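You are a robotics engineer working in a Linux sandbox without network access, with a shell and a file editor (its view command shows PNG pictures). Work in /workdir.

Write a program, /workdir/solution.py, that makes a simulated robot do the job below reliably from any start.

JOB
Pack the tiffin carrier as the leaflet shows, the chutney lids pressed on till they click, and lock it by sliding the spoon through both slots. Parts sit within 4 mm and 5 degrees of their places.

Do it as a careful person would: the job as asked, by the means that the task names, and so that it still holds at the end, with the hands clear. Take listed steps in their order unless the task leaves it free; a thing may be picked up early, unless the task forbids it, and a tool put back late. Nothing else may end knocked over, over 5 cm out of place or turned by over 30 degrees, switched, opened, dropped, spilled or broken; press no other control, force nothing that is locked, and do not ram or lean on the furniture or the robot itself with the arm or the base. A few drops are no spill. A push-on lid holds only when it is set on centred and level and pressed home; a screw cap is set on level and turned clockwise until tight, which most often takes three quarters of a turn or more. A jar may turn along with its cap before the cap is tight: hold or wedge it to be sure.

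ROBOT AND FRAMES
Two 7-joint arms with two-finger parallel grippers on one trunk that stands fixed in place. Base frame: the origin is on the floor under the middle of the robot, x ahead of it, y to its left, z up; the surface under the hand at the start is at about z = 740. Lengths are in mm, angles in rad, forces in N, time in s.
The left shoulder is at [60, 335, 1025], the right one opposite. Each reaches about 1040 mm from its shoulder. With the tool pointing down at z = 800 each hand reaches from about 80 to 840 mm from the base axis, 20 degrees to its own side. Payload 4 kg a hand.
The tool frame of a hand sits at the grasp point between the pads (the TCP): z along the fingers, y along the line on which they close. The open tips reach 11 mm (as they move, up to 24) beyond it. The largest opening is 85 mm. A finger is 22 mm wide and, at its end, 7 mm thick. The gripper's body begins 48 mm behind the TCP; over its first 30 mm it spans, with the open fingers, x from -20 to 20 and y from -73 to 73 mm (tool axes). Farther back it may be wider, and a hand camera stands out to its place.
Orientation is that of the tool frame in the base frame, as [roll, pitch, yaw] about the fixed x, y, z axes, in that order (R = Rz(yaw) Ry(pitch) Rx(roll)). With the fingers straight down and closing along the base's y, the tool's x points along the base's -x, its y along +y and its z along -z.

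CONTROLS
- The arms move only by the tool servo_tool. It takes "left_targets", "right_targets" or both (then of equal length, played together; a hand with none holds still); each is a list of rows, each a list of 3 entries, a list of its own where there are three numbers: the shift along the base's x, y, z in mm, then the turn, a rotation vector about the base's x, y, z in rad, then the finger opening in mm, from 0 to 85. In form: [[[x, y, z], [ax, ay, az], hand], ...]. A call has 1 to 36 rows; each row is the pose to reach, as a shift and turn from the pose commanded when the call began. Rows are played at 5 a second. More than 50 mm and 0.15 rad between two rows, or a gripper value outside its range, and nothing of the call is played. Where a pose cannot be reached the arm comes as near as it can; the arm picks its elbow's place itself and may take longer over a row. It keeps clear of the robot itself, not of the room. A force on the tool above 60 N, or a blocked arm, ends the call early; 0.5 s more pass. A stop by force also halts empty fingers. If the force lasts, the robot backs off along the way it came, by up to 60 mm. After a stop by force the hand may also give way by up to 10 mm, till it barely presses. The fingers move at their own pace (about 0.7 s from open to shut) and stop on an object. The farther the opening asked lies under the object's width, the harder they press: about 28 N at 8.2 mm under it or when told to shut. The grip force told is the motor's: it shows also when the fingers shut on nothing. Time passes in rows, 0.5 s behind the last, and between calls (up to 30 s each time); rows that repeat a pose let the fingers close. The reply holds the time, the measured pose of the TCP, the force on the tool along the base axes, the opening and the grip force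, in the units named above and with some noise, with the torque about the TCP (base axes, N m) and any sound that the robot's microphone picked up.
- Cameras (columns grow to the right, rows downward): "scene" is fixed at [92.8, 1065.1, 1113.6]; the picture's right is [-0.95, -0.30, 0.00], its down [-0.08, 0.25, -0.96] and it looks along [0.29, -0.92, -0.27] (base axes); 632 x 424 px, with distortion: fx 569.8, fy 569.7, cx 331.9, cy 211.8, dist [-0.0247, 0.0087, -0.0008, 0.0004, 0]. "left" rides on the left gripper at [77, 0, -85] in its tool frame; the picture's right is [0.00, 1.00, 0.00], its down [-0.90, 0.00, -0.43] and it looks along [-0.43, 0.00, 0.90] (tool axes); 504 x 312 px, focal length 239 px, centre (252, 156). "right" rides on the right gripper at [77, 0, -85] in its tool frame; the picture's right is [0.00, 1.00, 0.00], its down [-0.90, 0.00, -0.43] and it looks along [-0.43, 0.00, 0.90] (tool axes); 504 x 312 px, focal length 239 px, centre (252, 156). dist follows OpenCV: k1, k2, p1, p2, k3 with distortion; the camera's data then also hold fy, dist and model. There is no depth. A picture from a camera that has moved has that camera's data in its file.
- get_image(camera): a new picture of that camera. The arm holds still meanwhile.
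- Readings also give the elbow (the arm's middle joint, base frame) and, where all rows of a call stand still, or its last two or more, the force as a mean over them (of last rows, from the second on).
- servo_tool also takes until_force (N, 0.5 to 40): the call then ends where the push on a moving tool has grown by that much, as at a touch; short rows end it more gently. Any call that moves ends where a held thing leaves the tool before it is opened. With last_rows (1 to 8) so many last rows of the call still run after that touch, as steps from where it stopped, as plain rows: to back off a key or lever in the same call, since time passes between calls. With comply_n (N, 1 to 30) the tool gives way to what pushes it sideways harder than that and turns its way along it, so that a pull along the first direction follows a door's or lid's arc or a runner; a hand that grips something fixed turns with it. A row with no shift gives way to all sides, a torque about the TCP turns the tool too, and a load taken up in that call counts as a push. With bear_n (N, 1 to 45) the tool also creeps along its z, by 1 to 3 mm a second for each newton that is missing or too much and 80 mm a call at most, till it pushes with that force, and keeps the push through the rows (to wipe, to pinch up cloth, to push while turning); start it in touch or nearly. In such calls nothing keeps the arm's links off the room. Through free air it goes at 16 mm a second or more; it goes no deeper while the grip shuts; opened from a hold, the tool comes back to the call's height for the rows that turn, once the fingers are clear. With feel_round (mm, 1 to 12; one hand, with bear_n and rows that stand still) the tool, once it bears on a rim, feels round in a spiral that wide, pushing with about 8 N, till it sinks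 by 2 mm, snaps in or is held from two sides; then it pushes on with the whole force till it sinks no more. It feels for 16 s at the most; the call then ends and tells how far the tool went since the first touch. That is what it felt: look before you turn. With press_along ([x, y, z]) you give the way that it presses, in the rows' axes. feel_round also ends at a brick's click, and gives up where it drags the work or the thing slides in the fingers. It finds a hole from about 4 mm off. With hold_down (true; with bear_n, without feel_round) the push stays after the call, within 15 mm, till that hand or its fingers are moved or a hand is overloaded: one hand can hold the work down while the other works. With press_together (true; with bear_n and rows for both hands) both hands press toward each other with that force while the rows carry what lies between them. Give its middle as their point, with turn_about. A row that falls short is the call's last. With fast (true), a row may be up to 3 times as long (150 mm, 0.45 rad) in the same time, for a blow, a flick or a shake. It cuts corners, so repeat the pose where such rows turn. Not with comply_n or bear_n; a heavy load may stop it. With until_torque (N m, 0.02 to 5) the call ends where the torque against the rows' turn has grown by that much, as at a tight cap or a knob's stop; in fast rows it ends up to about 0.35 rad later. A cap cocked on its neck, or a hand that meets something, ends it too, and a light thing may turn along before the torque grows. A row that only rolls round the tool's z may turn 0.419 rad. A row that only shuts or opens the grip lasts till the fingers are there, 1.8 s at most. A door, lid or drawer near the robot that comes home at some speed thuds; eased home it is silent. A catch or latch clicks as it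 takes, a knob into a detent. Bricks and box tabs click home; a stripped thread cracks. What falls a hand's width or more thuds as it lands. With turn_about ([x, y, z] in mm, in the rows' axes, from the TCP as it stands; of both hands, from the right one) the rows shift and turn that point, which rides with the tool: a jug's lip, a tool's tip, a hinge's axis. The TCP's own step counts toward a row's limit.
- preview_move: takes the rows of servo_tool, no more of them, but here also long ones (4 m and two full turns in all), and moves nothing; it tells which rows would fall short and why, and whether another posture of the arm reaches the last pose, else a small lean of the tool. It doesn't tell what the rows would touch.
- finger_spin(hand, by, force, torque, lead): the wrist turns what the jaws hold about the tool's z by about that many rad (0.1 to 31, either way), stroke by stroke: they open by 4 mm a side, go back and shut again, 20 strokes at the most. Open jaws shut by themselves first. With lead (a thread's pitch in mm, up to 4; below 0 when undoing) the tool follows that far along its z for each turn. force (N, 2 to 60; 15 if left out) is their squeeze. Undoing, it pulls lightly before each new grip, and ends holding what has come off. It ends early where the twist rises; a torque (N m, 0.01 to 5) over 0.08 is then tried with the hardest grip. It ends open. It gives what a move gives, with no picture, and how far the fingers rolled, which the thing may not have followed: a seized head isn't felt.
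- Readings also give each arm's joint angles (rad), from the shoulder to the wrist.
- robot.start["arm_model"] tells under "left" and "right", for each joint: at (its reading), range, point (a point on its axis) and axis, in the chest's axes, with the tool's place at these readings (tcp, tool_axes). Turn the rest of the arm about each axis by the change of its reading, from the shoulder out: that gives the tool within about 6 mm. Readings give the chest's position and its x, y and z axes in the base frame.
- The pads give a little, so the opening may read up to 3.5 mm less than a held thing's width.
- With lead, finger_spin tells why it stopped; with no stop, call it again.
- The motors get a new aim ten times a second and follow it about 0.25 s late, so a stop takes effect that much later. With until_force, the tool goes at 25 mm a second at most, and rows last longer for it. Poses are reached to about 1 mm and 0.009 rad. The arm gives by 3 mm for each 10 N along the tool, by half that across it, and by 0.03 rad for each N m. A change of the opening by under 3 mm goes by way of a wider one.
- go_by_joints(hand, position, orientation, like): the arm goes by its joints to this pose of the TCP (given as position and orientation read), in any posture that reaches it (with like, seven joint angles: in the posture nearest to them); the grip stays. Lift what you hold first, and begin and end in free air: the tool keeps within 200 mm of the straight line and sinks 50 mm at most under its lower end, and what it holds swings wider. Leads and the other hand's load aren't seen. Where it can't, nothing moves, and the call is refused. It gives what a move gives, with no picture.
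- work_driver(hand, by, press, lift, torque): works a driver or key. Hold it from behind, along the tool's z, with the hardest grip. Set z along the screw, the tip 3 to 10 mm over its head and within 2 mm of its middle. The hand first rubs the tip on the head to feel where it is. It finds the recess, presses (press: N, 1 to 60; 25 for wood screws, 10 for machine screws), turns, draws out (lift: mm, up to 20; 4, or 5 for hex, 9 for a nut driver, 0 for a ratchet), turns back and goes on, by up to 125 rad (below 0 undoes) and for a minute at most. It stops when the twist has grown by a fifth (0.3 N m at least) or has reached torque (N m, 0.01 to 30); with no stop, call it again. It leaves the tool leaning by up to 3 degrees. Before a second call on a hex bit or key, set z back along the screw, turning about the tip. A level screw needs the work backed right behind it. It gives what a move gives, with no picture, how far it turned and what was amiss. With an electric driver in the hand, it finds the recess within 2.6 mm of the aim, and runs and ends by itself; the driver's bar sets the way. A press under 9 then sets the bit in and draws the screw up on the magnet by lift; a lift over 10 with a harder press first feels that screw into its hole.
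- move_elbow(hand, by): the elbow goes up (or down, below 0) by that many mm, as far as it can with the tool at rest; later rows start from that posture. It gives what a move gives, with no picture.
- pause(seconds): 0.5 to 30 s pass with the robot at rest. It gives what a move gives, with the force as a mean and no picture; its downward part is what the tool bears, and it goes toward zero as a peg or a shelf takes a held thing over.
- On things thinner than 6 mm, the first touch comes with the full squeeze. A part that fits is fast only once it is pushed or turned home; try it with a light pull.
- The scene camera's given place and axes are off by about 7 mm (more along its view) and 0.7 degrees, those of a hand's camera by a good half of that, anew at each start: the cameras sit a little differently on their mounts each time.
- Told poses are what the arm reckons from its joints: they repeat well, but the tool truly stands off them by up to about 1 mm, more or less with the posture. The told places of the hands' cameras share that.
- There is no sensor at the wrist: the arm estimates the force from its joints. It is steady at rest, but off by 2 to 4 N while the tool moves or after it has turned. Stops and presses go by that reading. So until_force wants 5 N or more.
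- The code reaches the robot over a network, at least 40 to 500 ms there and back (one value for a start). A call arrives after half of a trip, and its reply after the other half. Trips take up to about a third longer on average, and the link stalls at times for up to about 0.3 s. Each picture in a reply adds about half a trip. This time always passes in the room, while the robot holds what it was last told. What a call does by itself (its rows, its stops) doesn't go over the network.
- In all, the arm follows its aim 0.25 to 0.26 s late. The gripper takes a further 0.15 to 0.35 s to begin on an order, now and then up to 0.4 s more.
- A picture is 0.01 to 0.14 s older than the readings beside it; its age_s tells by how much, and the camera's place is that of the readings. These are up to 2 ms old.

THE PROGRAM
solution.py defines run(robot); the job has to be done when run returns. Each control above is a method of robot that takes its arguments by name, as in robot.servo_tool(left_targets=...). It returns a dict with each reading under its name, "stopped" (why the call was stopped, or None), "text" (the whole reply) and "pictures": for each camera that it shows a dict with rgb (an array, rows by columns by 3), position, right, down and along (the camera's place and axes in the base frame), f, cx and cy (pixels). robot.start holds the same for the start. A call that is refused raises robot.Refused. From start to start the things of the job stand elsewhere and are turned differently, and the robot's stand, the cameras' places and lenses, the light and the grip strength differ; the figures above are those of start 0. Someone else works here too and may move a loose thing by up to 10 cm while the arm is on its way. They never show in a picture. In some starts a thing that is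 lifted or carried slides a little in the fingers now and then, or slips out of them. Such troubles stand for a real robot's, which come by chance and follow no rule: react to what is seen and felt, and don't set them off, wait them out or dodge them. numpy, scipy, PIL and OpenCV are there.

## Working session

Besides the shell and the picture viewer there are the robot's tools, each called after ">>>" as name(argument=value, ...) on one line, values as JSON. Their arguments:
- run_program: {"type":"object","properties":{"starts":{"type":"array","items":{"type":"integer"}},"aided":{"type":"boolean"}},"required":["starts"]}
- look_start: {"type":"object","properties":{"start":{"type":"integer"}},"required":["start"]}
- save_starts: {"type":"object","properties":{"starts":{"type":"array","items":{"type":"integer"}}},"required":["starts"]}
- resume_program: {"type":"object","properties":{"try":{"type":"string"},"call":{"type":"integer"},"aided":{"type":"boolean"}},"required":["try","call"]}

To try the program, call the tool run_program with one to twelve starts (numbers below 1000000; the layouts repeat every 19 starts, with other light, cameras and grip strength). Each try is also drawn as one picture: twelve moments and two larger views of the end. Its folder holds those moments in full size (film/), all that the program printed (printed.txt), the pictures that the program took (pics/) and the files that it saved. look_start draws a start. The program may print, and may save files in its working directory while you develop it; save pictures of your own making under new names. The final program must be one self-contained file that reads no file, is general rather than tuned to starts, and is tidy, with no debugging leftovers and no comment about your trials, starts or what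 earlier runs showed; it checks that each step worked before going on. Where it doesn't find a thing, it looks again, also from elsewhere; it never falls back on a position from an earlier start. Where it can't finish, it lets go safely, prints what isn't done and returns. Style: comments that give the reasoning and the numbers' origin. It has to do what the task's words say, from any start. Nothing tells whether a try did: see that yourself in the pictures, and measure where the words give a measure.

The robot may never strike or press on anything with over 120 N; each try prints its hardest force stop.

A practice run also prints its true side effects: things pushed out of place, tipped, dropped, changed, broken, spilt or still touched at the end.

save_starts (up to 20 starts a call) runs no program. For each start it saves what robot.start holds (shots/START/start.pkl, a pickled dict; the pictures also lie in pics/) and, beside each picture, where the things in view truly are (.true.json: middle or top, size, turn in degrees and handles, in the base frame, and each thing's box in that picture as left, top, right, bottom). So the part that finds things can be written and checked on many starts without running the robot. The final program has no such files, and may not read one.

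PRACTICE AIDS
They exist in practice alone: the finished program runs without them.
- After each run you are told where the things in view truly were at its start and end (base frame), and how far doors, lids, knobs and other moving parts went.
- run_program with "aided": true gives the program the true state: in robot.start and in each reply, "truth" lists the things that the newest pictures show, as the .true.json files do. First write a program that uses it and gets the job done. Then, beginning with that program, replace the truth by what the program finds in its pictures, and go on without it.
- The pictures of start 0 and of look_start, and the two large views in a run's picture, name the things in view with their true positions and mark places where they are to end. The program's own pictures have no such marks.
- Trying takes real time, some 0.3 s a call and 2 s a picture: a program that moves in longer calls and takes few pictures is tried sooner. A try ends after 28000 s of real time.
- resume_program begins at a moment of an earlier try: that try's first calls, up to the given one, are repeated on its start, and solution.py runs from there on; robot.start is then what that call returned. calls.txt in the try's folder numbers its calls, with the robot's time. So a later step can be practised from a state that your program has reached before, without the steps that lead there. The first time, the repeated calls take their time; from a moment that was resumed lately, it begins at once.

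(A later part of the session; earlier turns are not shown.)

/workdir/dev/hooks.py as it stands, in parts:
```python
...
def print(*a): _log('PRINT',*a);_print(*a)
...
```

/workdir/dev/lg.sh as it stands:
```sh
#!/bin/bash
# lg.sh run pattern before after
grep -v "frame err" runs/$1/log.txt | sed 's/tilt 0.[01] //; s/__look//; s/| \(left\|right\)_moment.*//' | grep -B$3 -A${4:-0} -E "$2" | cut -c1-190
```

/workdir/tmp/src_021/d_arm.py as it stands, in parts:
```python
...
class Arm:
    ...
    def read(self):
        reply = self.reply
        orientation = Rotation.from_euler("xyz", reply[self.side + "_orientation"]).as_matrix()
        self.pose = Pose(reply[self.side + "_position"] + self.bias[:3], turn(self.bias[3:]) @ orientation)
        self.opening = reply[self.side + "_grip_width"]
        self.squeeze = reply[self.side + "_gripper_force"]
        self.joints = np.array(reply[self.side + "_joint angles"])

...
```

>>> run_program(starts=[3,4,5,7,9,76,71,88,89,91,92,93], aided=true)

```text
start 3: the program ran to its end; ended at 2705 s after 1667 calls; force stops 0; side effects: none; picture: runs/021_start3/film.png
truly, at the start (base frame, mm): tiffin frame middle [513.0, 226.0, 845.0], turned -101.0 degrees; red-banded tin middle [574.0, 420.0, 772.0], turned -90.0 degrees; yellow-banded tin middle [424.0, 590.0, 772.0], turned -90.0 degrees; green-banded tin middle [424.0, 420.0, 772.0], turned -90.0 degrees; fried pakoda middle [370.0, 259.0, 752.0], turned 160.0 degrees; fried pakoda middle [321.0, -115.0, 752.0], turned -12.0 degrees; fried pakoda middle [328.0, 52.0, 752.0], turned 143.0 degrees; fried pakoda middle [657.0, -38.0, 752.0], turned 22.0 degrees; fried pakoda middle [453.0, 7.0, 756.0], turned 178.0 degrees; fried pakoda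 middle [457.0, 78.0, 756.0], turned 155.0 degrees; hard-boiled egg middle [573.0, -263.0, 760.0], turned -128.0 degrees; hard-boiled egg middle [401.0, -135.0, 764.0], turned -102.0 degrees; mint chutney pot middle [368.0, 167.0, 756.0], turned 130.0 degrees; tomato chutney pot middle [537.0, -7.0, 760.0], turned -90.0 degrees; tiffin lid middle [574.0, 590.0, 755.0], turned -90.0 degrees; locking spoon middle [601.0, -44.0, 757.0], turned -90.0 degrees
truly, at the end (base frame, mm): tiffin frame middle [515.0, 229.0, 845.0], turned -99.0 degrees; red-banded tin middle [516.0, 228.0, 774.0], turned -100.0 degrees; yellow-banded tin middle [514.0, 228.0, 826.0], turned -100.0 degrees; green-banded tin middle [514.0, 227.0, 878.0], turned -98.0 degrees; tiffin lid middle [514.0, 227.0, 913.0], turned -99.0 degrees; locking spoon middle [508.0, 186.0, 925.0], turned -99.0 degrees; folded yellow t-shirt middle [533.0, -509.0, 770.0], turned -89.0 degrees; red tray middle [499.0, 505.0, 746.0], turned -90.0 degrees; folded yellow t-shirt middle [537.0, -505.0, 750.0], turned -91.0 degrees
the pakoda slipped out of the fingers
the yellow tin slipped out of the fingers
the spoon does not go home
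the spoon does not go home
the spoon does not go home
the spoon does not go home
the spoon does not go home
the spoon does not go home
Not done: spoon pushed home
sim 2704.7 real 5062 pics 232

start 4: the program ran to its end; ended at 3029 s after 1590 calls; force stops 0; side effects: none; picture: runs/021_start4/film.png
truly, at the start (base frame, mm): tiffin frame middle [420.0, 116.0, 845.0], turned -91.0 degrees; red-banded tin middle [470.0, 310.0, 772.0], turned -90.0 degrees; yellow-banded tin middle [319.0, 479.0, 772.0], turned -90.0 degrees; green-banded tin middle [320.0, 309.0, 772.0], turned -90.0 degrees; fried pakoda middle [223.0, 112.0, 752.0], turned 20.0 degrees; fried pakoda middle [369.0, -365.0, 752.0], turned -179.0 degrees; fried pakoda middle [235.0, 172.0, 752.0], turned 166.0 degrees; fried pakoda middle [541.0, 27.0, 752.0], turned -108.0 degrees; fried pakoda middle [280.0, 90.0, 752.0], turned -91.0 degrees; fried pakoda middle [578.0, -139.0, 752.0], turned -12.0 degrees; hard-boiled egg middle [229.0, -264.0, 760.0], turned -66.0 degrees; hard-boiled egg middle [445.0, -344.0, 760.0], turned -8.0 degrees; mint chutney pot middle [577.0, -214.0, 756.0], turned -55.0 degrees; tomato chutney pot middle [223.0, -107.0, 756.0], turned -163.0 degrees; tiffin lid middle [469.0, 480.0, 755.0], turned -90.0 degrees; locking spoon middle [501.0, -144.0, 757.0], turned -90.0 degrees
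truly, at the end (base frame, mm): tiffin frame middle [422.0, 107.0, 845.0], turned -78.0 degrees; red-banded tin middle [422.0, 106.0, 774.0], turned -77.0 degrees; yellow-banded tin middle [423.0, 107.0, 826.0], turned -79.0 degrees; green-banded tin middle [423.0, 108.0, 878.0], turned -78.0 degrees; tiffin lid middle [422.0, 107.0, 913.0], turned -78.0 degrees; locking spoon middle [425.0, 88.0, 925.0], turned -78.0 degrees; folded yellow t-shirt middle [433.0, -609.0, 770.0], turned -89.0 degrees; folded yellow t-shirt middle [437.0, -605.0, 750.0], turned -91.0 degrees; red tray middle [395.0, 395.0, 746.0], turned -90.0 degrees
the pakoda slipped out of the fingers
the pakoda slipped out of the fingers
the pakoda slipped out of the fingers
the pakoda slipped out of the fingers
no pakoda is to be seen
the yellow tin slipped out of the fingers
the yellow tin is not down on its seat
the yellow tin caught 109 mm above its seat
the yellow tin is not down on its seat
sim 3028.7 real 5499 pics 257

start 5: the program ran to its end; ended at 2154 s after 1264 calls; force stops 0; side effects: none; picture: runs/021_start5/film.png
truly, at the start (base frame, mm): tiffin frame middle [573.0, 219.0, 845.0], turned -94.0 degrees; red-banded tin middle [574.0, 420.0, 772.0], turned -90.0 degrees; yellow-banded tin middle [424.0, 590.0, 772.0], turned -90.0 degrees; green-banded tin middle [424.0, 420.0, 772.0], turned -90.0 degrees; fried pakoda middle [402.0, 211.0, 752.0], turned -150.0 degrees; fried pakoda middle [471.0, -241.0, 752.0], turned 123.0 degrees; fried pakoda middle [383.0, 65.0, 756.0], turned -16.0 degrees; fried pakoda middle [476.0, -87.0, 756.0], turned 6.0 degrees; fried pakoda middle [331.0, 281.0, 752.0], turned 103.0 degrees; fried pakoda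 middle [465.0, 8.0, 756.0], turned 160.0 degrees; hard-boiled egg middle [679.0, -54.0, 760.0], turned -57.0 degrees; hard-boiled egg middle [361.0, -261.0, 760.0], turned 45.0 degrees; mint chutney pot middle [525.0, 78.0, 760.0], turned 146.0 degrees; tomato chutney pot middle [542.0, -239.0, 756.0], turned -2.0 degrees; tiffin lid middle [574.0, 590.0, 755.0], turned -90.0 degrees; locking spoon middle [601.0, -44.0, 757.0], turned -90.0 degrees
truly, at the end (base frame, mm): tiffin frame middle [573.0, 219.0, 845.0], turned -94.0 degrees; red-banded tin middle [573.0, 217.0, 774.0], turned -93.0 degrees; yellow-banded tin middle [573.0, 218.0, 826.0], turned -94.0 degrees; green-banded tin middle [572.0, 220.0, 878.0], turned -94.0 degrees; tiffin lid middle [572.0, 218.0, 913.0], turned -94.0 degrees; locking spoon middle [572.0, 200.0, 925.0], turned -94.0 degrees; folded yellow t-shirt middle [533.0, -509.0, 770.0], turned -89.0 degrees; red tray middle [499.0, 505.0, 746.0], turned -90.0 degrees; folded yellow t-shirt middle [537.0, -505.0, 750.0], turned -91.0 degrees
the fingers did not close on the pakoda
the pakoda slipped out of the fingers
the pakoda slipped out of the fingers
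the pakoda slipped out of the fingers
sim 2153.5 real 3865 pics 197

start 7: the program ran to its end; ended at 2153 s after 1249 calls; force stops 0; side effects: none; picture: runs/021_start7/film.png
truly, at the start (base frame, mm): tiffin frame middle [463.0, 228.0, 845.0], turned -90.0 degrees; red-banded tin middle [524.0, 420.0, 772.0], turned -90.0 degrees; yellow-banded tin middle [374.0, 590.0, 772.0], turned -90.0 degrees; green-banded tin middle [374.0, 420.0, 772.0], turned -90.0 degrees; fried pakoda middle [575.0, 173.0, 752.0], turned -53.0 degrees; fried pakoda middle [259.0, 278.0, 752.0], turned 140.0 degrees; fried pakoda middle [400.0, -247.0, 752.0], turned 110.0 degrees; fried pakoda middle [441.0, 0.0, 756.0], turned 123.0 degrees; fried pakoda middle [346.0, 232.0, 752.0], turned -70.0 degrees; fried pakoda middle [344.0, -304.0, 752.0], turned -84.0 degrees; hard-boiled egg middle [345.0, -142.0, 764.0], turned -90.0 degrees; hard-boiled egg middle [363.0, -65.0, 764.0], turned -116.0 degrees; mint chutney pot middle [274.0, 23.0, 756.0], turned -136.0 degrees; tomato chutney pot middle [280.0, 197.0, 756.0], turned -165.0 degrees; tiffin lid middle [524.0, 590.0, 755.0], turned -90.0 degrees; locking spoon middle [551.0, -43.0, 757.0], turned -90.0 degrees
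truly, at the end (base frame, mm): tiffin frame middle [463.0, 227.0, 845.0], turned -88.0 degrees; red-banded tin middle [463.0, 226.0, 774.0], turned -88.0 degrees; yellow-banded tin middle [462.0, 227.0, 826.0], turned -87.0 degrees; green-banded tin middle [462.0, 229.0, 878.0], turned -87.0 degrees; tiffin lid middle [463.0, 227.0, 913.0], turned -89.0 degrees; locking spoon middle [464.0, 207.0, 925.0], turned -88.0 degrees; folded yellow t-shirt middle [483.0, -509.0, 770.0], turned -89.0 degrees; red tray middle [449.0, 505.0, 746.0], turned -90.0 degrees; folded yellow t-shirt middle [487.0, -505.0, 750.0], turned -91.0 degrees
the pakoda slipped out of the fingers
sim 2153.3 real 4175 pics 185

start 9: the program ran to its end; ended at 2053 s after 1136 calls; force stops 0; side effects: none; picture: runs/021_start9/film.png
truly, at the start (base frame, mm): tiffin frame middle [406.0, 211.0, 845.0], turned -96.0 degrees; red-banded tin middle [474.0, 420.0, 772.0], turned -90.0 degrees; yellow-banded tin middle [324.0, 590.0, 772.0], turned -90.0 degrees; green-banded tin middle [324.0, 420.0, 772.0], turned -90.0 degrees; fried pakoda middle [291.0, 67.0, 756.0], turned -90.0 degrees; fried pakoda middle [439.0, -253.0, 752.0], turned -14.0 degrees; fried pakoda middle [218.0, -27.0, 752.0], turned -167.0 degrees; fried pakoda middle [364.0, 20.0, 756.0], turned -147.0 degrees; fried pakoda middle [633.0, -39.0, 752.0], turned 87.0 degrees; fried pakoda middle [227.0, -91.0, 752.0], turned 126.0 degrees; hard-boiled egg middle [227.0, -174.0, 761.0], turned 9.0 degrees; hard-boiled egg middle [367.0, -142.0, 764.0], turned -90.0 degrees; mint chutney pot middle [360.0, -254.0, 756.0], turned -79.0 degrees; tomato chutney pot middle [279.0, 215.0,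 756.0], turned 14.0 degrees; tiffin lid middle [474.0, 590.0, 755.0], turned -90.0 degrees; locking spoon middle [501.0, -43.0, 757.0], turned -90.0 degrees
truly, at the end (base frame, mm): tiffin frame middle [406.0, 211.0, 845.0], turned -96.0 degrees; red-banded tin middle [405.0, 211.0, 774.0], turned -96.0 degrees; yellow-banded tin middle [406.0, 211.0, 826.0], turned -96.0 degrees; green-banded tin middle [406.0, 211.0, 878.0], turned -95.0 degrees; tiffin lid middle [406.0, 212.0, 913.0], turned -95.0 degrees; locking spoon middle [403.0, 192.0, 925.0], turned -96.0 degrees; folded yellow t-shirt middle [433.0, -509.0, 770.0], turned -89.0 degrees; folded yellow t-shirt middle [437.0, -505.0, 750.0], turned -91.0 degrees; red tray middle [399.0, 505.0, 746.0], turned -90.0 degrees
the pakoda is not where it was
the pakoda slipped out of the fingers
sim 2052.5 real 3754 pics 179

start 76: the program ran to its end; ended at 1801 s after 1043 calls; force stops 0; side effects: none; picture: runs/021_start76/film.png
truly, at the start (base frame, mm): tiffin frame middle [383.0, 121.0, 845.0], turned 9.0 degrees; red-banded tin middle [474.0, 320.0, 772.0], turned -90.0 degrees; yellow-banded tin middle [324.0, 490.0, 772.0], turned -90.0 degrees; green-banded tin middle [324.0, 320.0, 772.0], turned -90.0 degrees; fried pakoda middle [249.0, 191.0, 752.0], turned -59.0 degrees; fried pakoda middle [220.0, -120.0, 752.0], turned 81.0 degrees; fried pakoda middle [570.0, -154.0, 752.0], turned -3.0 degrees; fried pakoda middle [313.0, -73.0, 756.0], turned 120.0 degrees; fried pakoda middle [257.0, 86.0, 752.0], turned 91.0 degrees; fried pakoda middle [271.0, -16.0, 756.0], turned -101.0 degrees; hard-boiled egg middle [526.0, -372.0, 760.0], turned 33.0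 degrees; hard-boiled egg middle [247.0, -362.0, 760.0], turned -73.0 degrees; mint chutney pot middle [433.0, -24.0, 760.0], turned -147.0 degrees; tomato chutney pot middle [437.0, -107.0, 760.0], turned -90.0 degrees; tiffin lid middle [474.0, 490.0, 755.0], turned -90.0 degrees; locking spoon middle [501.0, -143.0, 757.0], turned -90.0 degrees
truly, at the end (base frame, mm): tiffin frame middle [383.0, 122.0, 845.0], turned 6.0 degrees; red-banded tin middle [383.0, 123.0, 774.0], turned -174.0 degrees; yellow-banded tin middle [384.0, 123.0, 826.0], turned -173.0 degrees; green-banded tin middle [384.0, 122.0, 878.0], turned -174.0 degrees; tiffin lid middle [383.0, 123.0, 913.0], turned -174.0 degrees; locking spoon middle [365.0, 120.0, 925.0], turned -174.0 degrees; folded yellow t-shirt middle [433.0, -609.0, 770.0], turned -89.0 degrees; folded yellow t-shirt middle [437.0, -605.0, 750.0], turned -91.0 degrees; red tray middle [399.0, 405.0, 746.0], turned -90.0 degrees
the yellow tin slipped out of the fingers
the right arm has wound itself up
sim 1800.8 real 3473 pics 166

start 71: the program ran to its end; ended at 2270 s after 1250 calls; force stops 0; side effects: none; picture: runs/021_start71/film.png
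truly, at the start (base frame, mm): tiffin frame middle [455.0, 217.0, 845.0], turned -87.0 degrees; red-banded tin middle [497.0, 411.0, 772.0], turned -90.0 degrees; yellow-banded tin middle [347.0, 580.0, 772.0], turned -90.0 degrees; green-banded tin middle [347.0, 410.0, 772.0], turned -90.0 degrees; fried pakoda middle [567.0, 269.0, 752.0], turned -87.0 degrees; fried pakoda middle [443.0, -263.0, 752.0], turned 173.0 degrees; fried pakoda middle [272.0, 30.0, 752.0], turned -140.0 degrees; fried pakoda middle [625.0, -105.0, 752.0], turned -100.0 degrees; fried pakoda middle [403.0, 7.0, 756.0], turned 178.0 degrees; fried pakoda middle [401.0, -142.0, 756.0], turned 102.0 degrees; hard-boiled egg middle [345.0, -142.0, 764.0], turned -90.0 degrees; hard-boiled egg middle [351.0, -258.0, 760.0], turned 130.0 degrees; mint chutney pot middle [317.0, 165.0, 756.0], turned 129.0 degrees; tomato chutney pot middle [407.0, -70.0, 760.0], turned 65.0 degrees; tiffin lid middle [497.0, 581.0, 755.0], turned -90.0 degrees; locking spoon middle [551.0, -43.0, 757.0], turned -90.0 degrees
truly, at the end (base frame, mm): tiffin frame middle [455.0, 217.0, 845.0], turned -87.0 degrees; red-banded tin middle [456.0, 216.0, 774.0], turned -87.0 degrees; yellow-banded tin middle [455.0, 217.0, 826.0], turned -86.0 degrees; green-banded tin middle [455.0, 217.0, 878.0], turned -87.0 degrees; tiffin lid middle [455.0, 217.0, 913.0], turned -86.0 degrees; locking spoon middle [457.0, 198.0, 925.0], turned -87.0 degrees; folded yellow t-shirt middle [483.0, -509.0, 770.0], turned -89.0 degrees; red tray middle [422.0, 495.0, 746.0], turned -90.0 degrees; folded yellow t-shirt middle [487.0, -505.0, 750.0], turned -91.0 degrees
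the pakoda is not where it was
the pakoda slipped out of the fingers
the left arm has wound itself up
sim 2270.2 real 4272 pics 202

start 88: the program ran to its end; ended at 2148 s after 1107 calls; force stops 0; side effects: none; picture: runs/021_start88/film.png
truly, at the start (base frame, mm): tiffin frame middle [401.0, 154.0, 845.0], turned 0.0 degrees; red-banded tin middle [524.0, 370.0, 772.0], turned -90.0 degrees; yellow-banded tin middle [374.0, 540.0, 772.0], turned -90.0 degrees; green-banded tin middle [374.0, 370.0, 772.0], turned -90.0 degrees; fried pakoda middle [294.0, 210.0, 752.0], turned -78.0 degrees; fried pakoda middle [549.0, 132.0, 752.0], turned 106.0 degrees; fried pakoda middle [284.0, -245.0, 752.0], turned 102.0 degrees; fried pakoda middle [378.0, -45.0, 756.0], turned 138.0 degrees; fried pakoda middle [562.0, 213.0, 752.0], turned 22.0 degrees; hard-boiled egg middle [727.0, -189.0, 760.0], turned 81.0 degrees; hard-boiled egg middle [275.0, -58.0, 760.0], turned -40.0 degrees; mint chutney pot middle [466.0, -30.0, 760.0], turned -173.0 degrees; tomato chutney pot middle [392.0, -311.0, 756.0], turned -22.0 degrees; tiffin lid middle [524.0, 540.0, 755.0], turned -90.0 degrees; locking spoon middle [551.0, -94.0, 757.0], turned -90.0 degrees; green pot lid middle [492.0, -203.0, 749.0], turned -90.0 degrees
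truly, at the end (base frame, mm): tiffin frame middle [401.0, 154.0, 845.0], turned 0.0 degrees; red-banded tin middle [401.0, 153.0, 774.0], turned 180.0 degrees; yellow-banded tin middle [401.0, 154.0, 826.0], turned 179.0 degrees; green-banded tin middle [399.0, 154.0, 878.0], turned -179.0 degrees; tiffin lid middle [399.0, 154.0, 913.0], turned -180.0 degrees; locking spoon middle [383.0, 154.0, 925.0], turned 180.0 degrees; folded yellow t-shirt middle [483.0, -559.0, 770.0], turned -89.0 degrees; folded yellow t-shirt middle [487.0, -555.0, 750.0], turned -91.0 degrees; red tray middle [449.0, 455.0, 746.0], turned -90.0 degrees
the red pot lid is not where it was
sim 2148.1 real 3834 pics 166

start 89: the program ran to its end; ended at 3099 s after 1434 calls; force stops 0; side effects: none; picture: runs/021_start89/film.png
truly, at the start (base frame, mm): tiffin frame middle [412.0, 180.0, 845.0], turned -91.0 degrees; red-banded tin middle [514.0, 372.0, 772.0], turned -88.0 degrees; yellow-banded tin middle [358.0, 536.0, 772.0], turned -88.0 degrees; green-banded tin middle [365.0, 367.0, 772.0], turned -88.0 degrees; fried pakoda middle [575.0, 154.0, 752.0], turned 171.0 degrees; fried pakoda middle [392.0, 24.0, 756.0], turned -19.0 degrees; fried pakoda middle [465.0, -198.0, 756.0], turned 46.0 degrees; fried pakoda middle [384.0, -356.0, 752.0], turned -35.0 degrees; fried pakoda middle [294.0, 103.0, 752.0], turned -136.0 degrees; fried pakoda middle [679.0, -182.0, 752.0], turned -161.0 degrees; hard-boiled egg middle [456.0, 31.0, 764.0], turned 99.0 degrees; hard-boiled egg middle [620.0, -296.0, 760.0], turned 17.0 degrees; mint chutney pot middle [273.0, -5.0, 756.0], turned 28.0 degrees; tomato chutney pot middle [392.0, -136.0, 760.0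], turned 70.0 degrees; tiffin lid middle [508.0, 542.0, 755.0], turned -88.0 degrees; locking spoon middle [551.0, -94.0, 757.0], turned -90.0 degrees
truly, at the end (base frame, mm): tiffin frame middle [412.0, 180.0, 845.0], turned -91.0 degrees; red-banded tin middle [412.0, 181.0, 774.0], turned -91.0 degrees; yellow-banded tin middle [412.0, 179.0, 826.0], turned -90.0 degrees; green-banded tin middle [412.0, 180.0, 878.0], turned -91.0 degrees; tiffin lid middle [413.0, 180.0, 913.0], turned -91.0 degrees; locking spoon middle [412.0, 160.0, 925.0], turned -90.0 degrees; folded yellow t-shirt middle [483.0, -559.0, 770.0], turned -89.0 degrees; folded yellow t-shirt middle [487.0, -555.0, 750.0], turned -91.0 degrees; red tray middle [436.0, 454.0, 746.0], turned -88.0 degrees
the pakoda slipped out of the fingers
the pakoda slipped out of the fingers
Not done: a pakoda stays 8.0 mm and 71 degrees off its place
the left arm has wound itself up
the green pot slipped out of the fingers
the green pot slipped out of the fingers
the red pot is not where it was
sim 3098.6 real 5184 pics 230

start 91: the program ran to its end; ended at 2386 s after 1124 calls; force stops 0; side effects: none; picture: runs/021_start91/film.png
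truly, at the start (base frame, mm): tiffin frame middle [527.0, 162.0, 845.0], turned -87.0 degrees; red-banded tin middle [574.0, 370.0, 772.0], turned -90.0 degrees; yellow-banded tin middle [424.0, 540.0, 772.0], turned -90.0 degrees; green-banded tin middle [424.0, 370.0, 772.0], turned -90.0 degrees; fried pakoda middle [366.0, 221.0, 752.0], turned -2.0 degrees; fried pakoda middle [331.0, -188.0, 752.0], turned 117.0 degrees; fried pakoda middle [469.0, -203.0, 756.0], turned 46.0 degrees; fried pakoda middle [737.0, -181.0, 752.0], turned 125.0 degrees; fried pakoda middle [453.0, -43.0, 756.0], turned 178.0 degrees; fried pakoda middle [351.0, -308.0, 752.0], turned -145.0 degrees; hard-boiled egg middle [384.0, 21.0, 764.0], turned -146.0 degrees; hard-boiled egg middle [539.0, -312.0, 760.0], turned 13.0 degrees; mint chutney pot middle [339.0, 104.0, 756.0], turned 14.0 degrees; tomato chutney pot middle [485.0, 28.0, 760.0], turned 23.0 degrees; tiffin lid middle [574.0, 540.0, 755.0], turned -90.0 degrees; locking spoon middle [601.0, -94.0, 757.0], turned -90.0 degrees
truly, at the end (base frame, mm): tiffin frame middle [527.0, 162.0, 845.0], turned -87.0 degrees; red-banded tin middle [526.0, 161.0, 774.0], turned -87.0 degrees; yellow-banded tin middle [527.0, 162.0, 826.0], turned -87.0 degrees; green-banded tin middle [526.0, 161.0, 878.0], turned -87.0 degrees; tiffin lid middle [527.0, 162.0, 913.0], turned -86.0 degrees; locking spoon middle [528.0, 142.0, 925.0], turned -86.0 degrees; folded yellow t-shirt middle [533.0, -559.0, 770.0], turned -89.0 degrees; red tray middle [499.0, 455.0, 746.0], turned -90.0 degrees; folded yellow t-shirt middle [537.0, -555.0, 750.0], turned -91.0 degrees
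sim 2386.3 real 4098 pics 172

start 92: the program ran to its end; ended at 1744 s after 1029 calls; force stops 0; side effects: none; picture: runs/021_start92/film.png
truly, at the start (base frame, mm): tiffin frame middle [357.0, 70.0, 845.0], turned 78.0 degrees; red-banded tin middle [474.0, 270.0, 772.0], turned -90.0 degrees; yellow-banded tin middle [324.0, 440.0, 772.0], turned -90.0 degrees; green-banded tin middle [324.0, 270.0, 772.0], turned -90.0 degrees; fried pakoda middle [226.0, 65.0, 752.0], turned 173.0 degrees; fried pakoda middle [232.0, 5.0, 752.0], turned -25.0 degrees; fried pakoda middle [589.0, -215.0, 752.0], turned -44.0 degrees; fried pakoda middle [500.0, 129.0, 752.0], turned -122.0 degrees; fried pakoda middle [378.0, -393.0, 752.0], turned 125.0 degrees; fried pakoda middle [469.0, -406.0, 752.0], turned 10.0 degrees; hard-boiled egg middle [254.0, -390.0, 760.0], turned -152.0 degrees; hard-boiled egg middle [366.0, -102.0, 764.0], turned 158.0 degrees; mint chutney pot middle [437.0, -85.0, 760.0], turned -90.0 degrees; tomato chutney pot middle [360.0, -174.0, 760.0], turned 115.0 degrees; tiffin lid middle [474.0, 440.0, 755.0], turned -90.0 degrees; locking spoon middle [501.0, -193.0, 757.0], turned -90.0 degrees
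truly, at the end (base frame, mm): tiffin frame middle [357.0, 70.0, 845.0], turned 78.0 degrees; red-banded tin middle [358.0, 70.0, 774.0], turned -103.0 degrees; yellow-banded tin middle [357.0, 71.0, 826.0], turned -102.0 degrees; green-banded tin middle [358.0, 70.0, 878.0], turned -101.0 degrees; tiffin lid middle [358.0, 70.0, 913.0], turned -102.0 degrees; locking spoon middle [353.0, 51.0, 925.0], turned -102.0 degrees; folded yellow t-shirt middle [434.0, -659.0, 770.0], turned -89.0 degrees; folded yellow t-shirt middle [437.0, -655.0, 750.0], turned -91.0 degrees; red tray middle [399.0, 355.0, 746.0], turned -90.0 degrees
the fingers met something above the red tin
sim 1743.5 real 3360 pics 162

start 93: the program ran to its end; ended at 2542 s after 1317 calls; force stops 0; side effects: none; picture: runs/021_start93/film.png
truly, at the start (base frame, mm): tiffin frame middle [479.0, 153.0, 845.0], turned -85.0 degrees; red-banded tin middle [524.0, 375.0, 772.0], turned -89.0 degrees; yellow-banded tin middle [372.0, 543.0, 772.0], turned -89.0 degrees; green-banded tin middle [374.0, 373.0, 772.0], turned -89.0 degrees; fried pakoda middle [347.0, 157.0, 752.0], turned -153.0 degrees; fried pakoda middle [460.0, 27.0, 756.0], turned -132.0 degrees; fried pakoda middle [261.0, 73.0, 752.0], turned -49.0 degrees; fried pakoda middle [392.0, -131.0, 756.0], turned 142.0 degrees; fried pakoda middle [403.0, -43.0, 756.0], turned 178.0 degrees; fried pakoda middle [608.0, -64.0, 752.0], turned 97.0 degrees; hard-boiled egg middle [314.0, -310.0, 760.0], turned 134.0 degrees; hard-boiled egg middle [488.0, -295.0, 760.0], turned 40.0 degrees; mint chutney pot middle [403.0, -292.0, 756.0], turned -139.0 degrees; tomato chutney pot middle [331.0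, 233.0, 756.0], turned 143.0 degrees; tiffin lid middle [522.0, 545.0, 755.0], turned -89.0 degrees; locking spoon middle [551.0, -93.0, 757.0], turned -90.0 degrees
truly, at the end (base frame, mm): tiffin frame middle [479.0, 153.0, 845.0], turned -87.0 degrees; red-banded tin middle [479.0, 153.0, 774.0], turned -87.0 degrees; yellow-banded tin middle [479.0, 153.0, 826.0], turned -88.0 degrees; green-banded tin middle [479.0, 154.0, 878.0], turned -87.0 degrees; tiffin lid middle [479.0, 152.0, 913.0], turned -87.0 degrees; locking spoon middle [480.0, 134.0, 925.0], turned -87.0 degrees; folded yellow t-shirt middle [483.0, -559.0, 770.0], turned -89.0 degrees; folded yellow t-shirt middle [487.0, -555.0, 750.0], turned -91.0 degrees; red tray middle [448.0, 459.0, 746.0], turned -89.0 degrees
the fingers did not close on the pakoda
the pakoda slipped out of the fingers
sim 2541.5 real 4620 pics 196
```

```bash
cd /workdir && cat > dev/t72.py <<'EOF'
import re,glob,sys,numpy as np
E={}
for f in sorted(glob.glob(f'/workdir/runs/{sys.argv[1]}/log.txt')):
    L=open(f).read().split('\n');o=[]
    for tin in ('red','yellow','green'):
        R=[np.array(re.findall(r'\((-?[\d.]+),(-?[\d.]+) (-?\d+)d t(\d+)\|(-?[\d.]+),(-?[\d.]+) (-?\d+)',L[i+1]),float) for i,l in enumerate(L) if 'MEASURED' in l and f'REL {tin}' in L[i+1]]
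        if not R: continue
        E.setdefault(tin,[]).append(R[0]);s=lambda A:f"{np.hypot(A[:,0],A[:,1]).max():.1f}"+(f"/{abs(A[:,2]).max():.0f}d/t{A[:,3].max():.0f}" if tin!='green' else '')
        o.append(f'{tin[0]} {s(R[0])}'+(f' >{len(R)-1}> {s(R[-1])}' if len(R)>1 else ''))
    print(f[14:-8],'; '.join(o),'nudges',sum('NUDGED' in l for l in L),'snaps',sum('SOUND' in l and 'snap' in l for l in L))
np.set_printoptions(precision=1,suppress=True)
for k in E:
    A=np.concatenate(E[k]);A=A[(A[:,3]<10)];D=A[:,4:]-A[:,:3];print(k,'true',np.median(A[:,:3],0),np.percentile(abs(A[:,:3]),68,0),'err',np.median(D,0),np.percentile(abs(D),68,0),abs(D).max(0))
EOF
python dev/t72.py '021*'; dev/lg.sh 021_start3 "spoon does not go home" 34 0 | head -36 | grep -v "frame\|ELBOW" | cut -c1-170
```

```text
021_start3 r 4.1/6d/t0 >2> 1.6/2d/t0; y 2.6/1d/t2 >1> 1.6/1d/t2; g 1.8 nudges 7 snaps 2
021_start4 r 5.1/50d/t0 >1> 3.1/55d/t0; y 2.3/4d/t2; g 1.5 nudges 2 snaps 2
021_start5 r 4.0/6d/t0 >2> 3.3/6d/t0; y 2.5/3d/t2 >1> 1.1/1d/t2; g 1.6 nudges 7 snaps 2
021_start7 r 6.3/8d/t108 >6> 4.7/23d/t108; y 2.4/2d/t2 >1> 1.6/2d/t2; g 1.9 nudges 10 snaps 2
021_start71 r 11.0/6d/t53 >4> 2.0/6d/t0; y 1.7/2d/t2; g 1.0 nudges 4 snaps 2
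021_start76 r 4.4/4d/t0 >1> 1.6/3d/t0; y 0.7/3d/t2; g 0.6 nudges 2 snaps 2
021_start88 r 3.1/5d/t0 >2> 2.0/3d/t0; y 2.8/2d/t2 >1> 1.1/1d/t2; g 1.1 nudges 7 snaps 2
021_start89 r 14.5/10d/t69 >8> 6.8/102d/t107; y 3.0/3d/t2 >1> 1.0/1d/t2; g 2.1 nudges 9 snaps 2
021_start9 r 3.1/5d/t0 >3> 2.3/3d/t0; y 4.6/1d/t2 >1> 2.2/2d/t2; g 0.9 nudges 4 snaps 2
021_start91 r 3.9/3d/t0 >3> 1.8/3d/t0; y 3.3/0d/t2 >1> 1.7/1d/t2; g 1.2 nudges 5 snaps 2
021_start92 r 4.6/4d/t0 >2> 2.6/4d/t0; y 3.1/4d/t2 >1> 1.8/3d/t2; g 1.5 nudges 5 snaps 2
021_start93 r 2.8/6d/t0 >5> 2.6/2d/t0; y 3.3/2d/t2 >1> 2.2/2d/t2; g 1.0 nudges 8 snaps 2
red true [0.  0.2 0. ] [1.1 1.2 3. ] err [-0.4  0.3  0. ] [0.6 0.5 1. ] [ 1.5  1.3 54. ]
yellow true [1.4 0.8 0.5] [1.8 1.6 2. ] err [0. 0. 0.] [0.4 0.5 1. ] [1.2 0.9 2. ]
green true [0.1 0.3 3.5] [  1.    0.5 125.9] err [ 0.4 -0.  89.5] [  0.9   0.6 157.6] [  2.2   1.3 245. ]
1968s c1169   feel_to left 23.7 [ -4.7 -23.2  -0.8] z 940.3 F [-1.4, -4.0, 1.3]
1969s c1170   grip 46.0 -> 45.6 0.1 F [-0.6, -0.5, 1.1]
1978s c1177 look v179_r_look_from [ 500.8  173.1 1039.9] [-105  -26    0] w 85.0 q3 -0.1
1978s c1177   sight tiffin lid 0.60 [512.7 224.4 901.5] yaw -101.0 moved [-0.4 -0.6 -0.5] [0. 0. 0.] err [ 0.7 -0.6 -0.5] yaw -0.0 ttilt 0 dip 0.0
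1978s c1177   sight spoon 0.59 [505.5 181.3 926.8] yaw -102.1 moved [ -3.6 -23.6   0.1] [ 0.  -0.  -0.6] err [ 0.5 -2.7  1.8] yaw -0.1 ttilt 1 dip -0.0
1982s c1180   grip 46.0 -> 46.4 0.0 F [-0.1, -0.4, 0.0]
1985s c1181   feel_to left 0.0 [-0.  0.  0.] z 940.9 F [-0.2, 0.0, 0.7]
1987s c1182   grip 27.5 -> 32.0 19.1 F [-0.3, 0.3, 0.9]
1988s c1183 STOP stopped in row 4 (right hand): the force on the tool changed by as much as was asked; the commanded pose now lies on the row's line, as far along as the 
1990s c1184 STOP stopped in row 4 (right hand): the force on the tool changed by as much as was asked; the commanded pose now lies on the row's line, as far along as the 
1991s c1185 STOP stopped in row 4 (right hand): the force on the tool changed by as much as was asked; the commanded pose now lies on the row's line, as far along as the 
1991s c1185   feel_to left 23.3 [ -3.5 -23.   -0.3] z 940.7 F [-1.8, -3.8, -0.5]
1992s c1186   grip 46.0 -> 45.6 0.0 F [0.1, -0.1, -0.7]
2000s c1193 look v180_r_look_from [ 500.6  174.  1039.9] [-105  -25    0] w 85.0 q3 -0.1
2000s c1193   sight tiffin lid 0.59 [513.  224.5 901. ] yaw -100.9 moved [ 0.3  0.1 -1. ] [0.  0.  0.1] err [ 1.  -0.5 -1. ] yaw -0.9 ttilt 0 dip 0.0
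2000s c1193   sight spoon 0.59 [506.2 181.1 926.4] yaw -101.7 moved [ -3.8 -24.3   0.1] [ 0.  -0.  -0.6] err [ 0.2 -2.9  1.4] yaw 0.3 ttilt 1 dip -0.0
2005s c1196   grip 46.0 -> 46.4 0.1 F [-0.9, 0.1, 0.9]
2008s c1197   feel_to left 0.7 [-0.4 -0.5 -0.2] z 940.7 F [1.1, -0.6, 0.1]
2009s c1198   grip 27.5 -> 32.0 19.1 F [1.5, -0.6, 0.1]
2010s c1199 STOP stopped in row 4 (right hand): the force on the tool changed by as much as was asked; the commanded pose now lies on the row's line, as far along as the 
2012s c1200 STOP stopped in row 4 (right hand): the force on the tool changed by as much as was asked; the commanded pose now lies on the row's line, as far along as the 
2012s c1200   feel_to left 23.0 [ -3.7 -22.7   1.1] z 942.0 F [-2.0, -3.1, 0.1]
2013s c1201   grip 46.0 -> 45.6 0.1 F [-1.8, 0.0, -0.4]
2021s c1208 look v181_r_look_from [ 501.1  174.2 1039.2] [-105  -26    0] w 85.0 q3 -0.1
2021s c1208   sight tiffin lid 0.59 [512.9 224.7 901.3] yaw -100.8 moved [-0.1  0.1 -0.7] [0.  0.  0.1] err [ 0.9 -0.3 -0.7] yaw -0.8 ttilt 0 dip 0.0
2021s c1208   sight spoon 0.59 [506.8 181.8 926.7] yaw -101.2 moved [ -3.3 -23.9   0.1] [ 0.  -0.  -0.2] err [ 0.8 -2.2  1.7] yaw -0.2 ttilt 1 dip -0.0
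2026s c1211   grip 46.0 -> 46.4 0.1 F [0.1, 0.1, -0.6]
2029s c1212   feel_to left 0.3 [ 0.1  0.2 -0.1] z 940.8 F [0.0, -0.1, -0.3]
2031s c1213   grip 27.5 -> 32.0 19.3 F [-0.4, -0.1, 0.0]
2032s c1214 STOP stopped in row 4 (right hand): the force on the tool changed by as much as was asked; the commanded pose now lies on the row's line, as far along as the 
2034s c1215 STOP stopped in row 4 (right hand): the force on the tool changed by as much as was asked; the commanded pose now lies on the row's line, as far along as the 
2035s c1216 STOP stopped in row 4 (right hand): the force on the tool changed by as much as was asked; the commanded pose now lies on the row's line, as far along as the 
2035s c1216   feel_to left 21.0 [ -2.5 -20.7   2.5] z 943.5 F [0.0, -3.2, -0.7]
2036s c1217   grip 46.0 -> 45.6 0.0 F [0.5, -0.8, -1.0]
2038s c1218 PRINT the spoon does not go home
--
```

```bash
cd /workdir && cat src/k_threader.py; awk '{t=$1+0} t>=1800 && t<=1968' runs/021_start3/log.txt | sed -n '/PLAN spoon/,$p' | grep -v " frame err\|ELBOW\| look \|tiffin lid" | cut -c1-200 | sed 's/STOP stopped.*/STOP/'
```

```text
# ---------------------------------------------------------------- threading the spoon

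TIP_HOME = -92.5  # where the leaflet shows the spoon's tip, along the frame's x
# Where the tip halts on its way: before and behind each slot and the edge of the lid's knob, and between.
STATIONS = (98, 79, 66, 44, 22, 10, -15, -40, -64, -77)


def spoon_at(tip):
    """The spoon's pose in the frame, on the slots' axis with its tip at this x."""
    return Pose((tip - SPOON_TIP, 0, SLOT_Z))


class Threader:
    """The slots leave the spoon's bar 2.3 mm to each side, and a miss tips the carrier before
    it is felt. So the holding hand's camera sets the spoon straight from above, and the other
    hand's camera sets its height from the side and sees whether the carrier stays put."""

    def __init__(self, hands):
        self.hands, self.bench, self.arm = hands, hands.bench, hands.arm
        self.watcher = next(arm for arm in hands.arms if arm is not hands.arm)
        self.frame = self.bench.frame.pose
        self.carrier = closed_carrier_model(self.frame.inv @ self.bench.cover.pose)
        self.backdrop = None  # the watcher's view without the spoon
        self.band, self.sag = 0.0, Pose()  # where the bar shows, and how far that is from where it was gripped
        self.aim = Pose()  # a correction to the slots' axis, found by trying
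        self.pushed = 0.0  # how far the carrier's top has moved along its x

    def hand_at(self, tip):
        return self.frame @ self.aim @ spoon_at(tip + self.pushed) @ self.arm.held.inv

    def post_watch(self):
        """Post the other hand beside the carrier. Its camera may look below the slots, which lets
        the hand hang more upright, as long as the spoon's way stays in the picture, off the fingers."""
        def shows_way(hand):
            x, y, z = ((hand @ MOUNT).inv @ self.frame @ [(-85, 0, SLOT_Z), (200, 0, SLOT_Z)]).T
            return (abs(x) < 0.92 * z).all() and (abs(y / z + 0.22) < 0.35).all()

        swept = np.concatenate([self.hand_at(tip) @ hand_points(40.0) for tip in STATIONS])
        point = self.frame @ (20, 0, SLOT_Z)
        eyes = [(abs(abs(bearing) - 105) / 8 + rise / 8 + way / 15,
                 point + way * level(self.frame.yaw + bearing * DEG) + rise * Z)
                for bearing in (*range(-145, -70, 10), *range(75, 150, 10))
                for way in (190, 215, 240) for rise in (45, 80, 115)]
        stations = [(cost, hand) for cost, eye in eyes for below in (0, 70, 150)
                    for hand in aimed(eye, point - below * Z) if hand.tilt < 58 * DEG and shows_way(hand)]
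        hand = self.hands.viewpoint([self.watcher], stations, swept)[1]
        self.watcher.set_grip(85)
        self.hands.travel(hand, arm=self.watcher)
        self.watcher.settle()
        view = self.backdrop = self.watcher.look()
        guess = search_edges([view], self.carrier, self.frame, 8, 1.0)[0]
        seen = fit_edges([view], self.carrier, guess, [3, 3, 3, 0.002, 0.002, 0.002])
        view.camera = self.frame @ seen.inv @ view.camera  # as the holding arm reckons

    def carrier_shift(self, view):
        """How far along its x the carrier's edges lie from where they do in the backdrop."""
        backdrop, shifts = self.backdrop, np.arange(-25, 8, 0.25)
        points = self.carrier(self.frame.inv @ backdrop.camera.p)[:, 0]
        was = sample(backdrop.edge_map(0.7), backdrop.project(self.frame @ points))
        now = sample(view.edge_map(0.7), backdrop.project(self.frame @ (points + shifts[:, None, None] * X)))
        return shifts[np.linalg.norm(now - was, axis=2).sum(1).argmin()]

    def gauge_spoon(self, view):
        """Measure the height and the droop of the bar: it is the band that differs from the backdrop.
        Steel shows faintly before steel, so the looks are added up, the older ones fading."""
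        arm, backdrop = self.arm, self.backdrop
        spoon = arm.pose @ arm.held @ self.sag.inv
        eye = spoon.inv @ backdrop.camera.p
        half = BAR_HALF_HEIGHT + BAR_HALF_WIDTH * eye[2] / abs(eye[1])
        exposure = np.median((backdrop.rgb + 1) / (view.rgb + 1), axis=(0, 1))
        change = np.linalg.norm(cv2.GaussianBlur(view.rgb * exposure - backdrop.rgb, (0, 0), 0.6), axis=2)
        xs, zs = np.arange(SPOON_TIP + 8, 40), np.arange(-60, 30, 0.25)
        strip = sample(change, backdrop.project(spoon @ (xs[:, None, None] * X + zs[:, None] * Z)))
        strip /= cv2.dilate(strip, np.ones((1, 17))) + 12  # faint and strong contrast count alike
        inside, around = (cv2.blur(strip, (2 * round(4 * reach) + 1, 1)) for reach in (half, half + 2))
        self.band = 0.8 * self.band + inside - around
        rises, slopes = np.meshgrid(np.arange(-12, 8, 0.25), np.arange(-0.08, 0.25, 0.002))
        cells = (rises[..., None] + slopes[..., None] * (xs - xs[-1]) - zs[0]) * 4
        scores = sample(self.band, np.stack(np.broadcast_arrays(cells, xs - xs[0]), -1)).mean(2)
        best = scores.argmax()
        if scores.max() < 0.03:
            raise Trouble("the spoon can't be made out from the side")
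        self.sag = Pose.flat((xs[-1], 0, rises.flat[best]), 0, -np.arctan(slopes.flat[best])) @ Pose(-xs[-1] * X)
        arm.held = arm.pose.inv @ spoon @ self.sag

    def watch(self):
        view = self.watcher.look()
        self.arm.settle()
        self.gauge_spoon(view)
        return self.carrier_shift(view)

    def advance(self, back, tip):
        """Bring the tip from one station to the next. If it pushes the carrier, draw it back and
        try it a little to the side; once through the first slot, by turning it about that."""
        arm, aim = self.arm, self.aim
        slot = Pose((UPRIGHT_IN, 0, SLOT_Z))
        for y, z in ((0, 0), (0, -1.5), (0, 1.5), (2.5, 0), (-2.5, 0), (0, -3), (0, 3)):
            swing = slot @ Pose(R=turn(np.array([0, z, -y]) / (2 * UPRIGHT_IN))) @ slot.inv
            self.aim = aim @ (Pose((0, y, z)) if back > UPRIGHT_OUT else swing)
            arm.feel_to(self.hand_at(back))
            left = arm.feel_to(self.hand_at(tip))
            if self.watch() > self.pushed - 2 and left < 2:
                return
            arm.feel_to(self.hand_at(back + 3))
            self.pushed = self.watch()
        raise Trouble("the spoon's tip does not find the slot")

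    def thread(self):
        arm = self.arm
        arm.move(self.hand_at(STATIONS[0]))
        try:
            self.watch()
            self.hands.check_load()
            for back, tip in zip(STATIONS, STATIONS[1:]):
                self.advance(back, tip)
            # On as far as the pads allow, 3 mm short of the upright.
            pads = arm.held.inv @ hand_points(arm.opening)
            arm.feel_to(self.hand_at(UPRIGHT_OUT + 3 + SPOON_TIP - pads[pads[:, 2] < 25, 0].min()))
        except Trouble:
            if arm.load:
                arm.feel_to(self.hand_at(STATIONS[0]))
            raise
        self.bench.note_packed(arm.unload())
        arm.set_grip(BOWL_WIDTH + 12)
        arm.move(arm.pose + self.frame.R @ (30 * X) + HOVER * Z, 60)


1847s c1077 PLAN spoon right direct 4.9 [  0 -30   0] goal [471.8  20.  929.5] [65.5  0.  18.5] room 5.9 0.0s real 3518
1859s c1081   grip 21.9 -> 21.4 0.0 F [0.7, 0.4, -0.4]
1861s c1084   sight spoon 0.52 [601.6 -44.7 759.5] yaw -90.2 tilt 0.0 moved [ 0.7 -1.5 -0. ] [ 0.  -0.  -0.1] err [ 0.6 -0.7  2.5] yaw -0.2 ttilt 0 dip 0.0
1864s c1085   feel_to left 0.5 [-0.1 -0.3 -0.4] z 777.6 F [0.1, -0.4, 1.1]
1865s c1086   grip 3.2 -> 10.9 26.9 F [0.4, 0.0, 1.6]
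1868s c1089   held spoon 0.21 moved [-0. -0.  0.] err [ 0.5 -0.3  1.8] yaw -0.3 ttilt 0 dip 0.3
1874s c1093   held spoon 0.22 moved [ 0.1 -0.   0. ] err [ 1.3 -0.3  2.4] yaw -0.2 ttilt 1 dip -0.2
1890s c1104 WATCH moved 0.0 aim [0. 0. 0.] tip [ 97.1   0.9 187.3] dip -0.61 held [65.7  0.2 18.7] -30.46 ([513.0, 226.0, 845.0], -101.0, 0) ([471.0, 21.0, 927.0], -101.0, 1)
1891s c1106   held spoon 0.21 moved [-0.  0.  0.] err [ 1.1 -0.9  1.6] yaw -0.7 ttilt 1 dip -0.6
1892s c1107   feel_to left 0.4 [-0.  -0.3 -0.1] z 948.1 F [-0.1, 0.0, -1.1]
1894s c1108   feel_to left 1.1 [-0.7  0.5  0.5] z 948.7 F [0.2, 0.2, -0.2]
1896s c1111 WATCH moved 0.0 aim [0. 0. 0.] tip [ 78.8  -1.6 190.1] dip -0.14 held [65.8  0.2 18.3] -30.69 ([513.0, 226.0, 845.0], -101.0, 0) ([474.0, 39.0, 928.0], -101.0, 0)
1897s c1112   feel_to left 0.5 [ 0.1 -0.4 -0.3] z 947.5 F [0.2, 0.6, -0.5]
1899s c1113   feel_to left 0.5 [-0.2  0.4  0.2] z 948.0 F [-0.4, -0.6, -0.2]
1901s c1116 WATCH moved 0.0 aim [0. 0. 0.] tip [ 65.8   0.4 190.4] dip 0.32 held [65.7  0.2 18.7] -30.46 ([513.0, 226.0, 845.0], -101.0, 0) ([477.0, 51.0, 928.0], -101.0, 1)
1902s c1117   feel_to left 0.2 [-0.   0.1 -0.2] z 948.0 F [-0.2, -0.1, -0.4]
1904s c1118   feel_to left 0.8 [ 0.6  0.4 -0.4] z 947.8 F [-0.9, -0.3, -1.7]
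1907s c1121 WATCH moved 0.0 aim [0. 0. 0.] tip [ 43.5   1.2 189.7] dip 0.33 held [65.7  0.2 19. ] -30.34 ([513.0, 226.0, 845.0], -101.0, 0) ([482.0, 73.0, 927.0], -101.0, 0)
1908s c1122   feel_to left 0.7 [ 0.4 -0.6  0.1] z 948.6 F [0.0, 0.7, -0.4]
1910s c1123   feel_to left 1.0 [-1.  -0.   0.1] z 948.6 F [0.7, -0.8, -0.1]
1912s c1126 WATCH moved 0.0 aim [0. 0. 0.] tip [ 22.3  -1.3 189.6] dip -0.08 held [65.7  0.2 19. ] -30.34 ([513.0, 226.0, 845.0], -101.0, 0) ([485.0, 94.0, 928.0], -101.0, 0)
1913s c1127   feel_to left 0.6 [-0.   0.6 -0.2] z 948.3 F [-0.2, -0.1, -0.4]
1915s c1128   feel_to left 0.7 [ 0.5 -0.5 -0.3] z 948.2 F [0.5, 0.0, -1.1]
1917s c1131 WATCH moved 0.0 aim [0. 0. 0.] tip [ 10.6   0.3 189.4] dip 0.04 held [65.7  0.2 19. ] -30.23 ([513.0, 226.0, 845.0], -101.0, 0) ([488.0, 105.0, 928.0], -101.0, 0)
1918s c1132   feel_to left 0.5 [-0.3  0.4 -0.1] z 948.4 F [0.4, 0.1, -0.8]
1920s c1133   feel_to left 0.5 [-0.4 -0.2 -0.1] z 948.4 F [-0.9, -0.8, 0.7]
1923s c1136 WATCH moved 0.0 aim [0. 0. 0.] tip [-14.9   0.2 189.3] dip -0.08 held [65.7  0.2 19. ] -30.23 ([513.0, 226.0, 845.0], -101.0, 0) ([493.0, 130.0, 928.0], -101.0, 0)
1924s c1137   feel_to left 0.2 [-0.1 -0.1 -0.1] z 948.4 F [0.0, 0.4, -0.5]
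1926s c1138   feel_to left 0.4 [-0.   0.3 -0.3] z 948.2 F [-0.2, -0.3, -0.3]
1928s c1141 WATCH moved 0.0 aim [0. 0. 0.] tip [-40.   -0.7 188.7] dip -0.42 held [65.7  0.2 18.4] -30.46 ([513.0, 226.0, 845.0], -101.0, 0) ([498.0, 155.0, 928.0], -101.0, 0)
1929s c1142   feel_to left 1.4 [ 0.7 -0.7  1.1] z 949.0 F [0.0, 0.0, -0.8]
1932s c1143   feel_to left 1.3 [-0.5  1.2 -0.1] z 947.8 F [0.1, -0.1, 0.4]
1934s c1146 WATCH moved 0.0 aim [0. 0. 0.] tip [-65.   -0.2 189.1] dip -0.19 held [65.8  0.2 18.1] -30.69 ([513.0, 226.0, 845.0], -101.0, 0) ([502.0, 174.0, 925.0], -101.0, 1)
1935s c1147   feel_to left 0.7 [-0.6 -0.3  0. ] z 947.6 F [-0.1, 0.9, 1.7]
1937s c1148   feel_to left 1.8 [ 0.1 -1.7 -0.3] z 947.3 F [-0.6, -3.0, 2.7]
1939s c1151 WATCH moved 0.0 aim [0. 0. 0.] tip [-75.3   0.5 188.8] dip 0.44 held [65.6  0.2 19.9] -30.0 ([513.0, 226.0, 845.0], -101.0, 0) ([505.0, 184.0, 925.0], -101.0, 1)
1940s c1152   feel_to left 1.5 [ 0.4 -1.2  0.7] z 950.1 F [-1.5, -7.7, 3.7]
1943s c1153   grip 44.0 -> 44.1 0.0 F [-0.7, -0.2, -0.4]
1956s c1162   sight spoon 0.60 [504.9 180.9 926.4] yaw -101.3 tilt 0.0 moved [ -1.6 -11.9   0.1] [ 0.  -0.   0.5] err [ 0.9 -3.1  1.4] yaw -0.3 ttilt 1 dip -0.0
1961s c1165   grip 46.0 -> 46.4 0.1 F [-1.1, 0.1, 0.0]
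1964s c1166   feel_to left 0.5 [-0.5 -0.1 -0.2] z 940.7 F [0.2, -0.1, -0.2]
1965s c1167   grip 27.5 -> 32.0 19.1 F [0.5, -0.1, -0.1]
1967s c1168 STOP
1968s c1169 STOP
1968s c1169   feel_to left 23.7 [ -4.7 -23.2  -0.8] z 940.3 F [-1.4, -4.0, 1.3]
```

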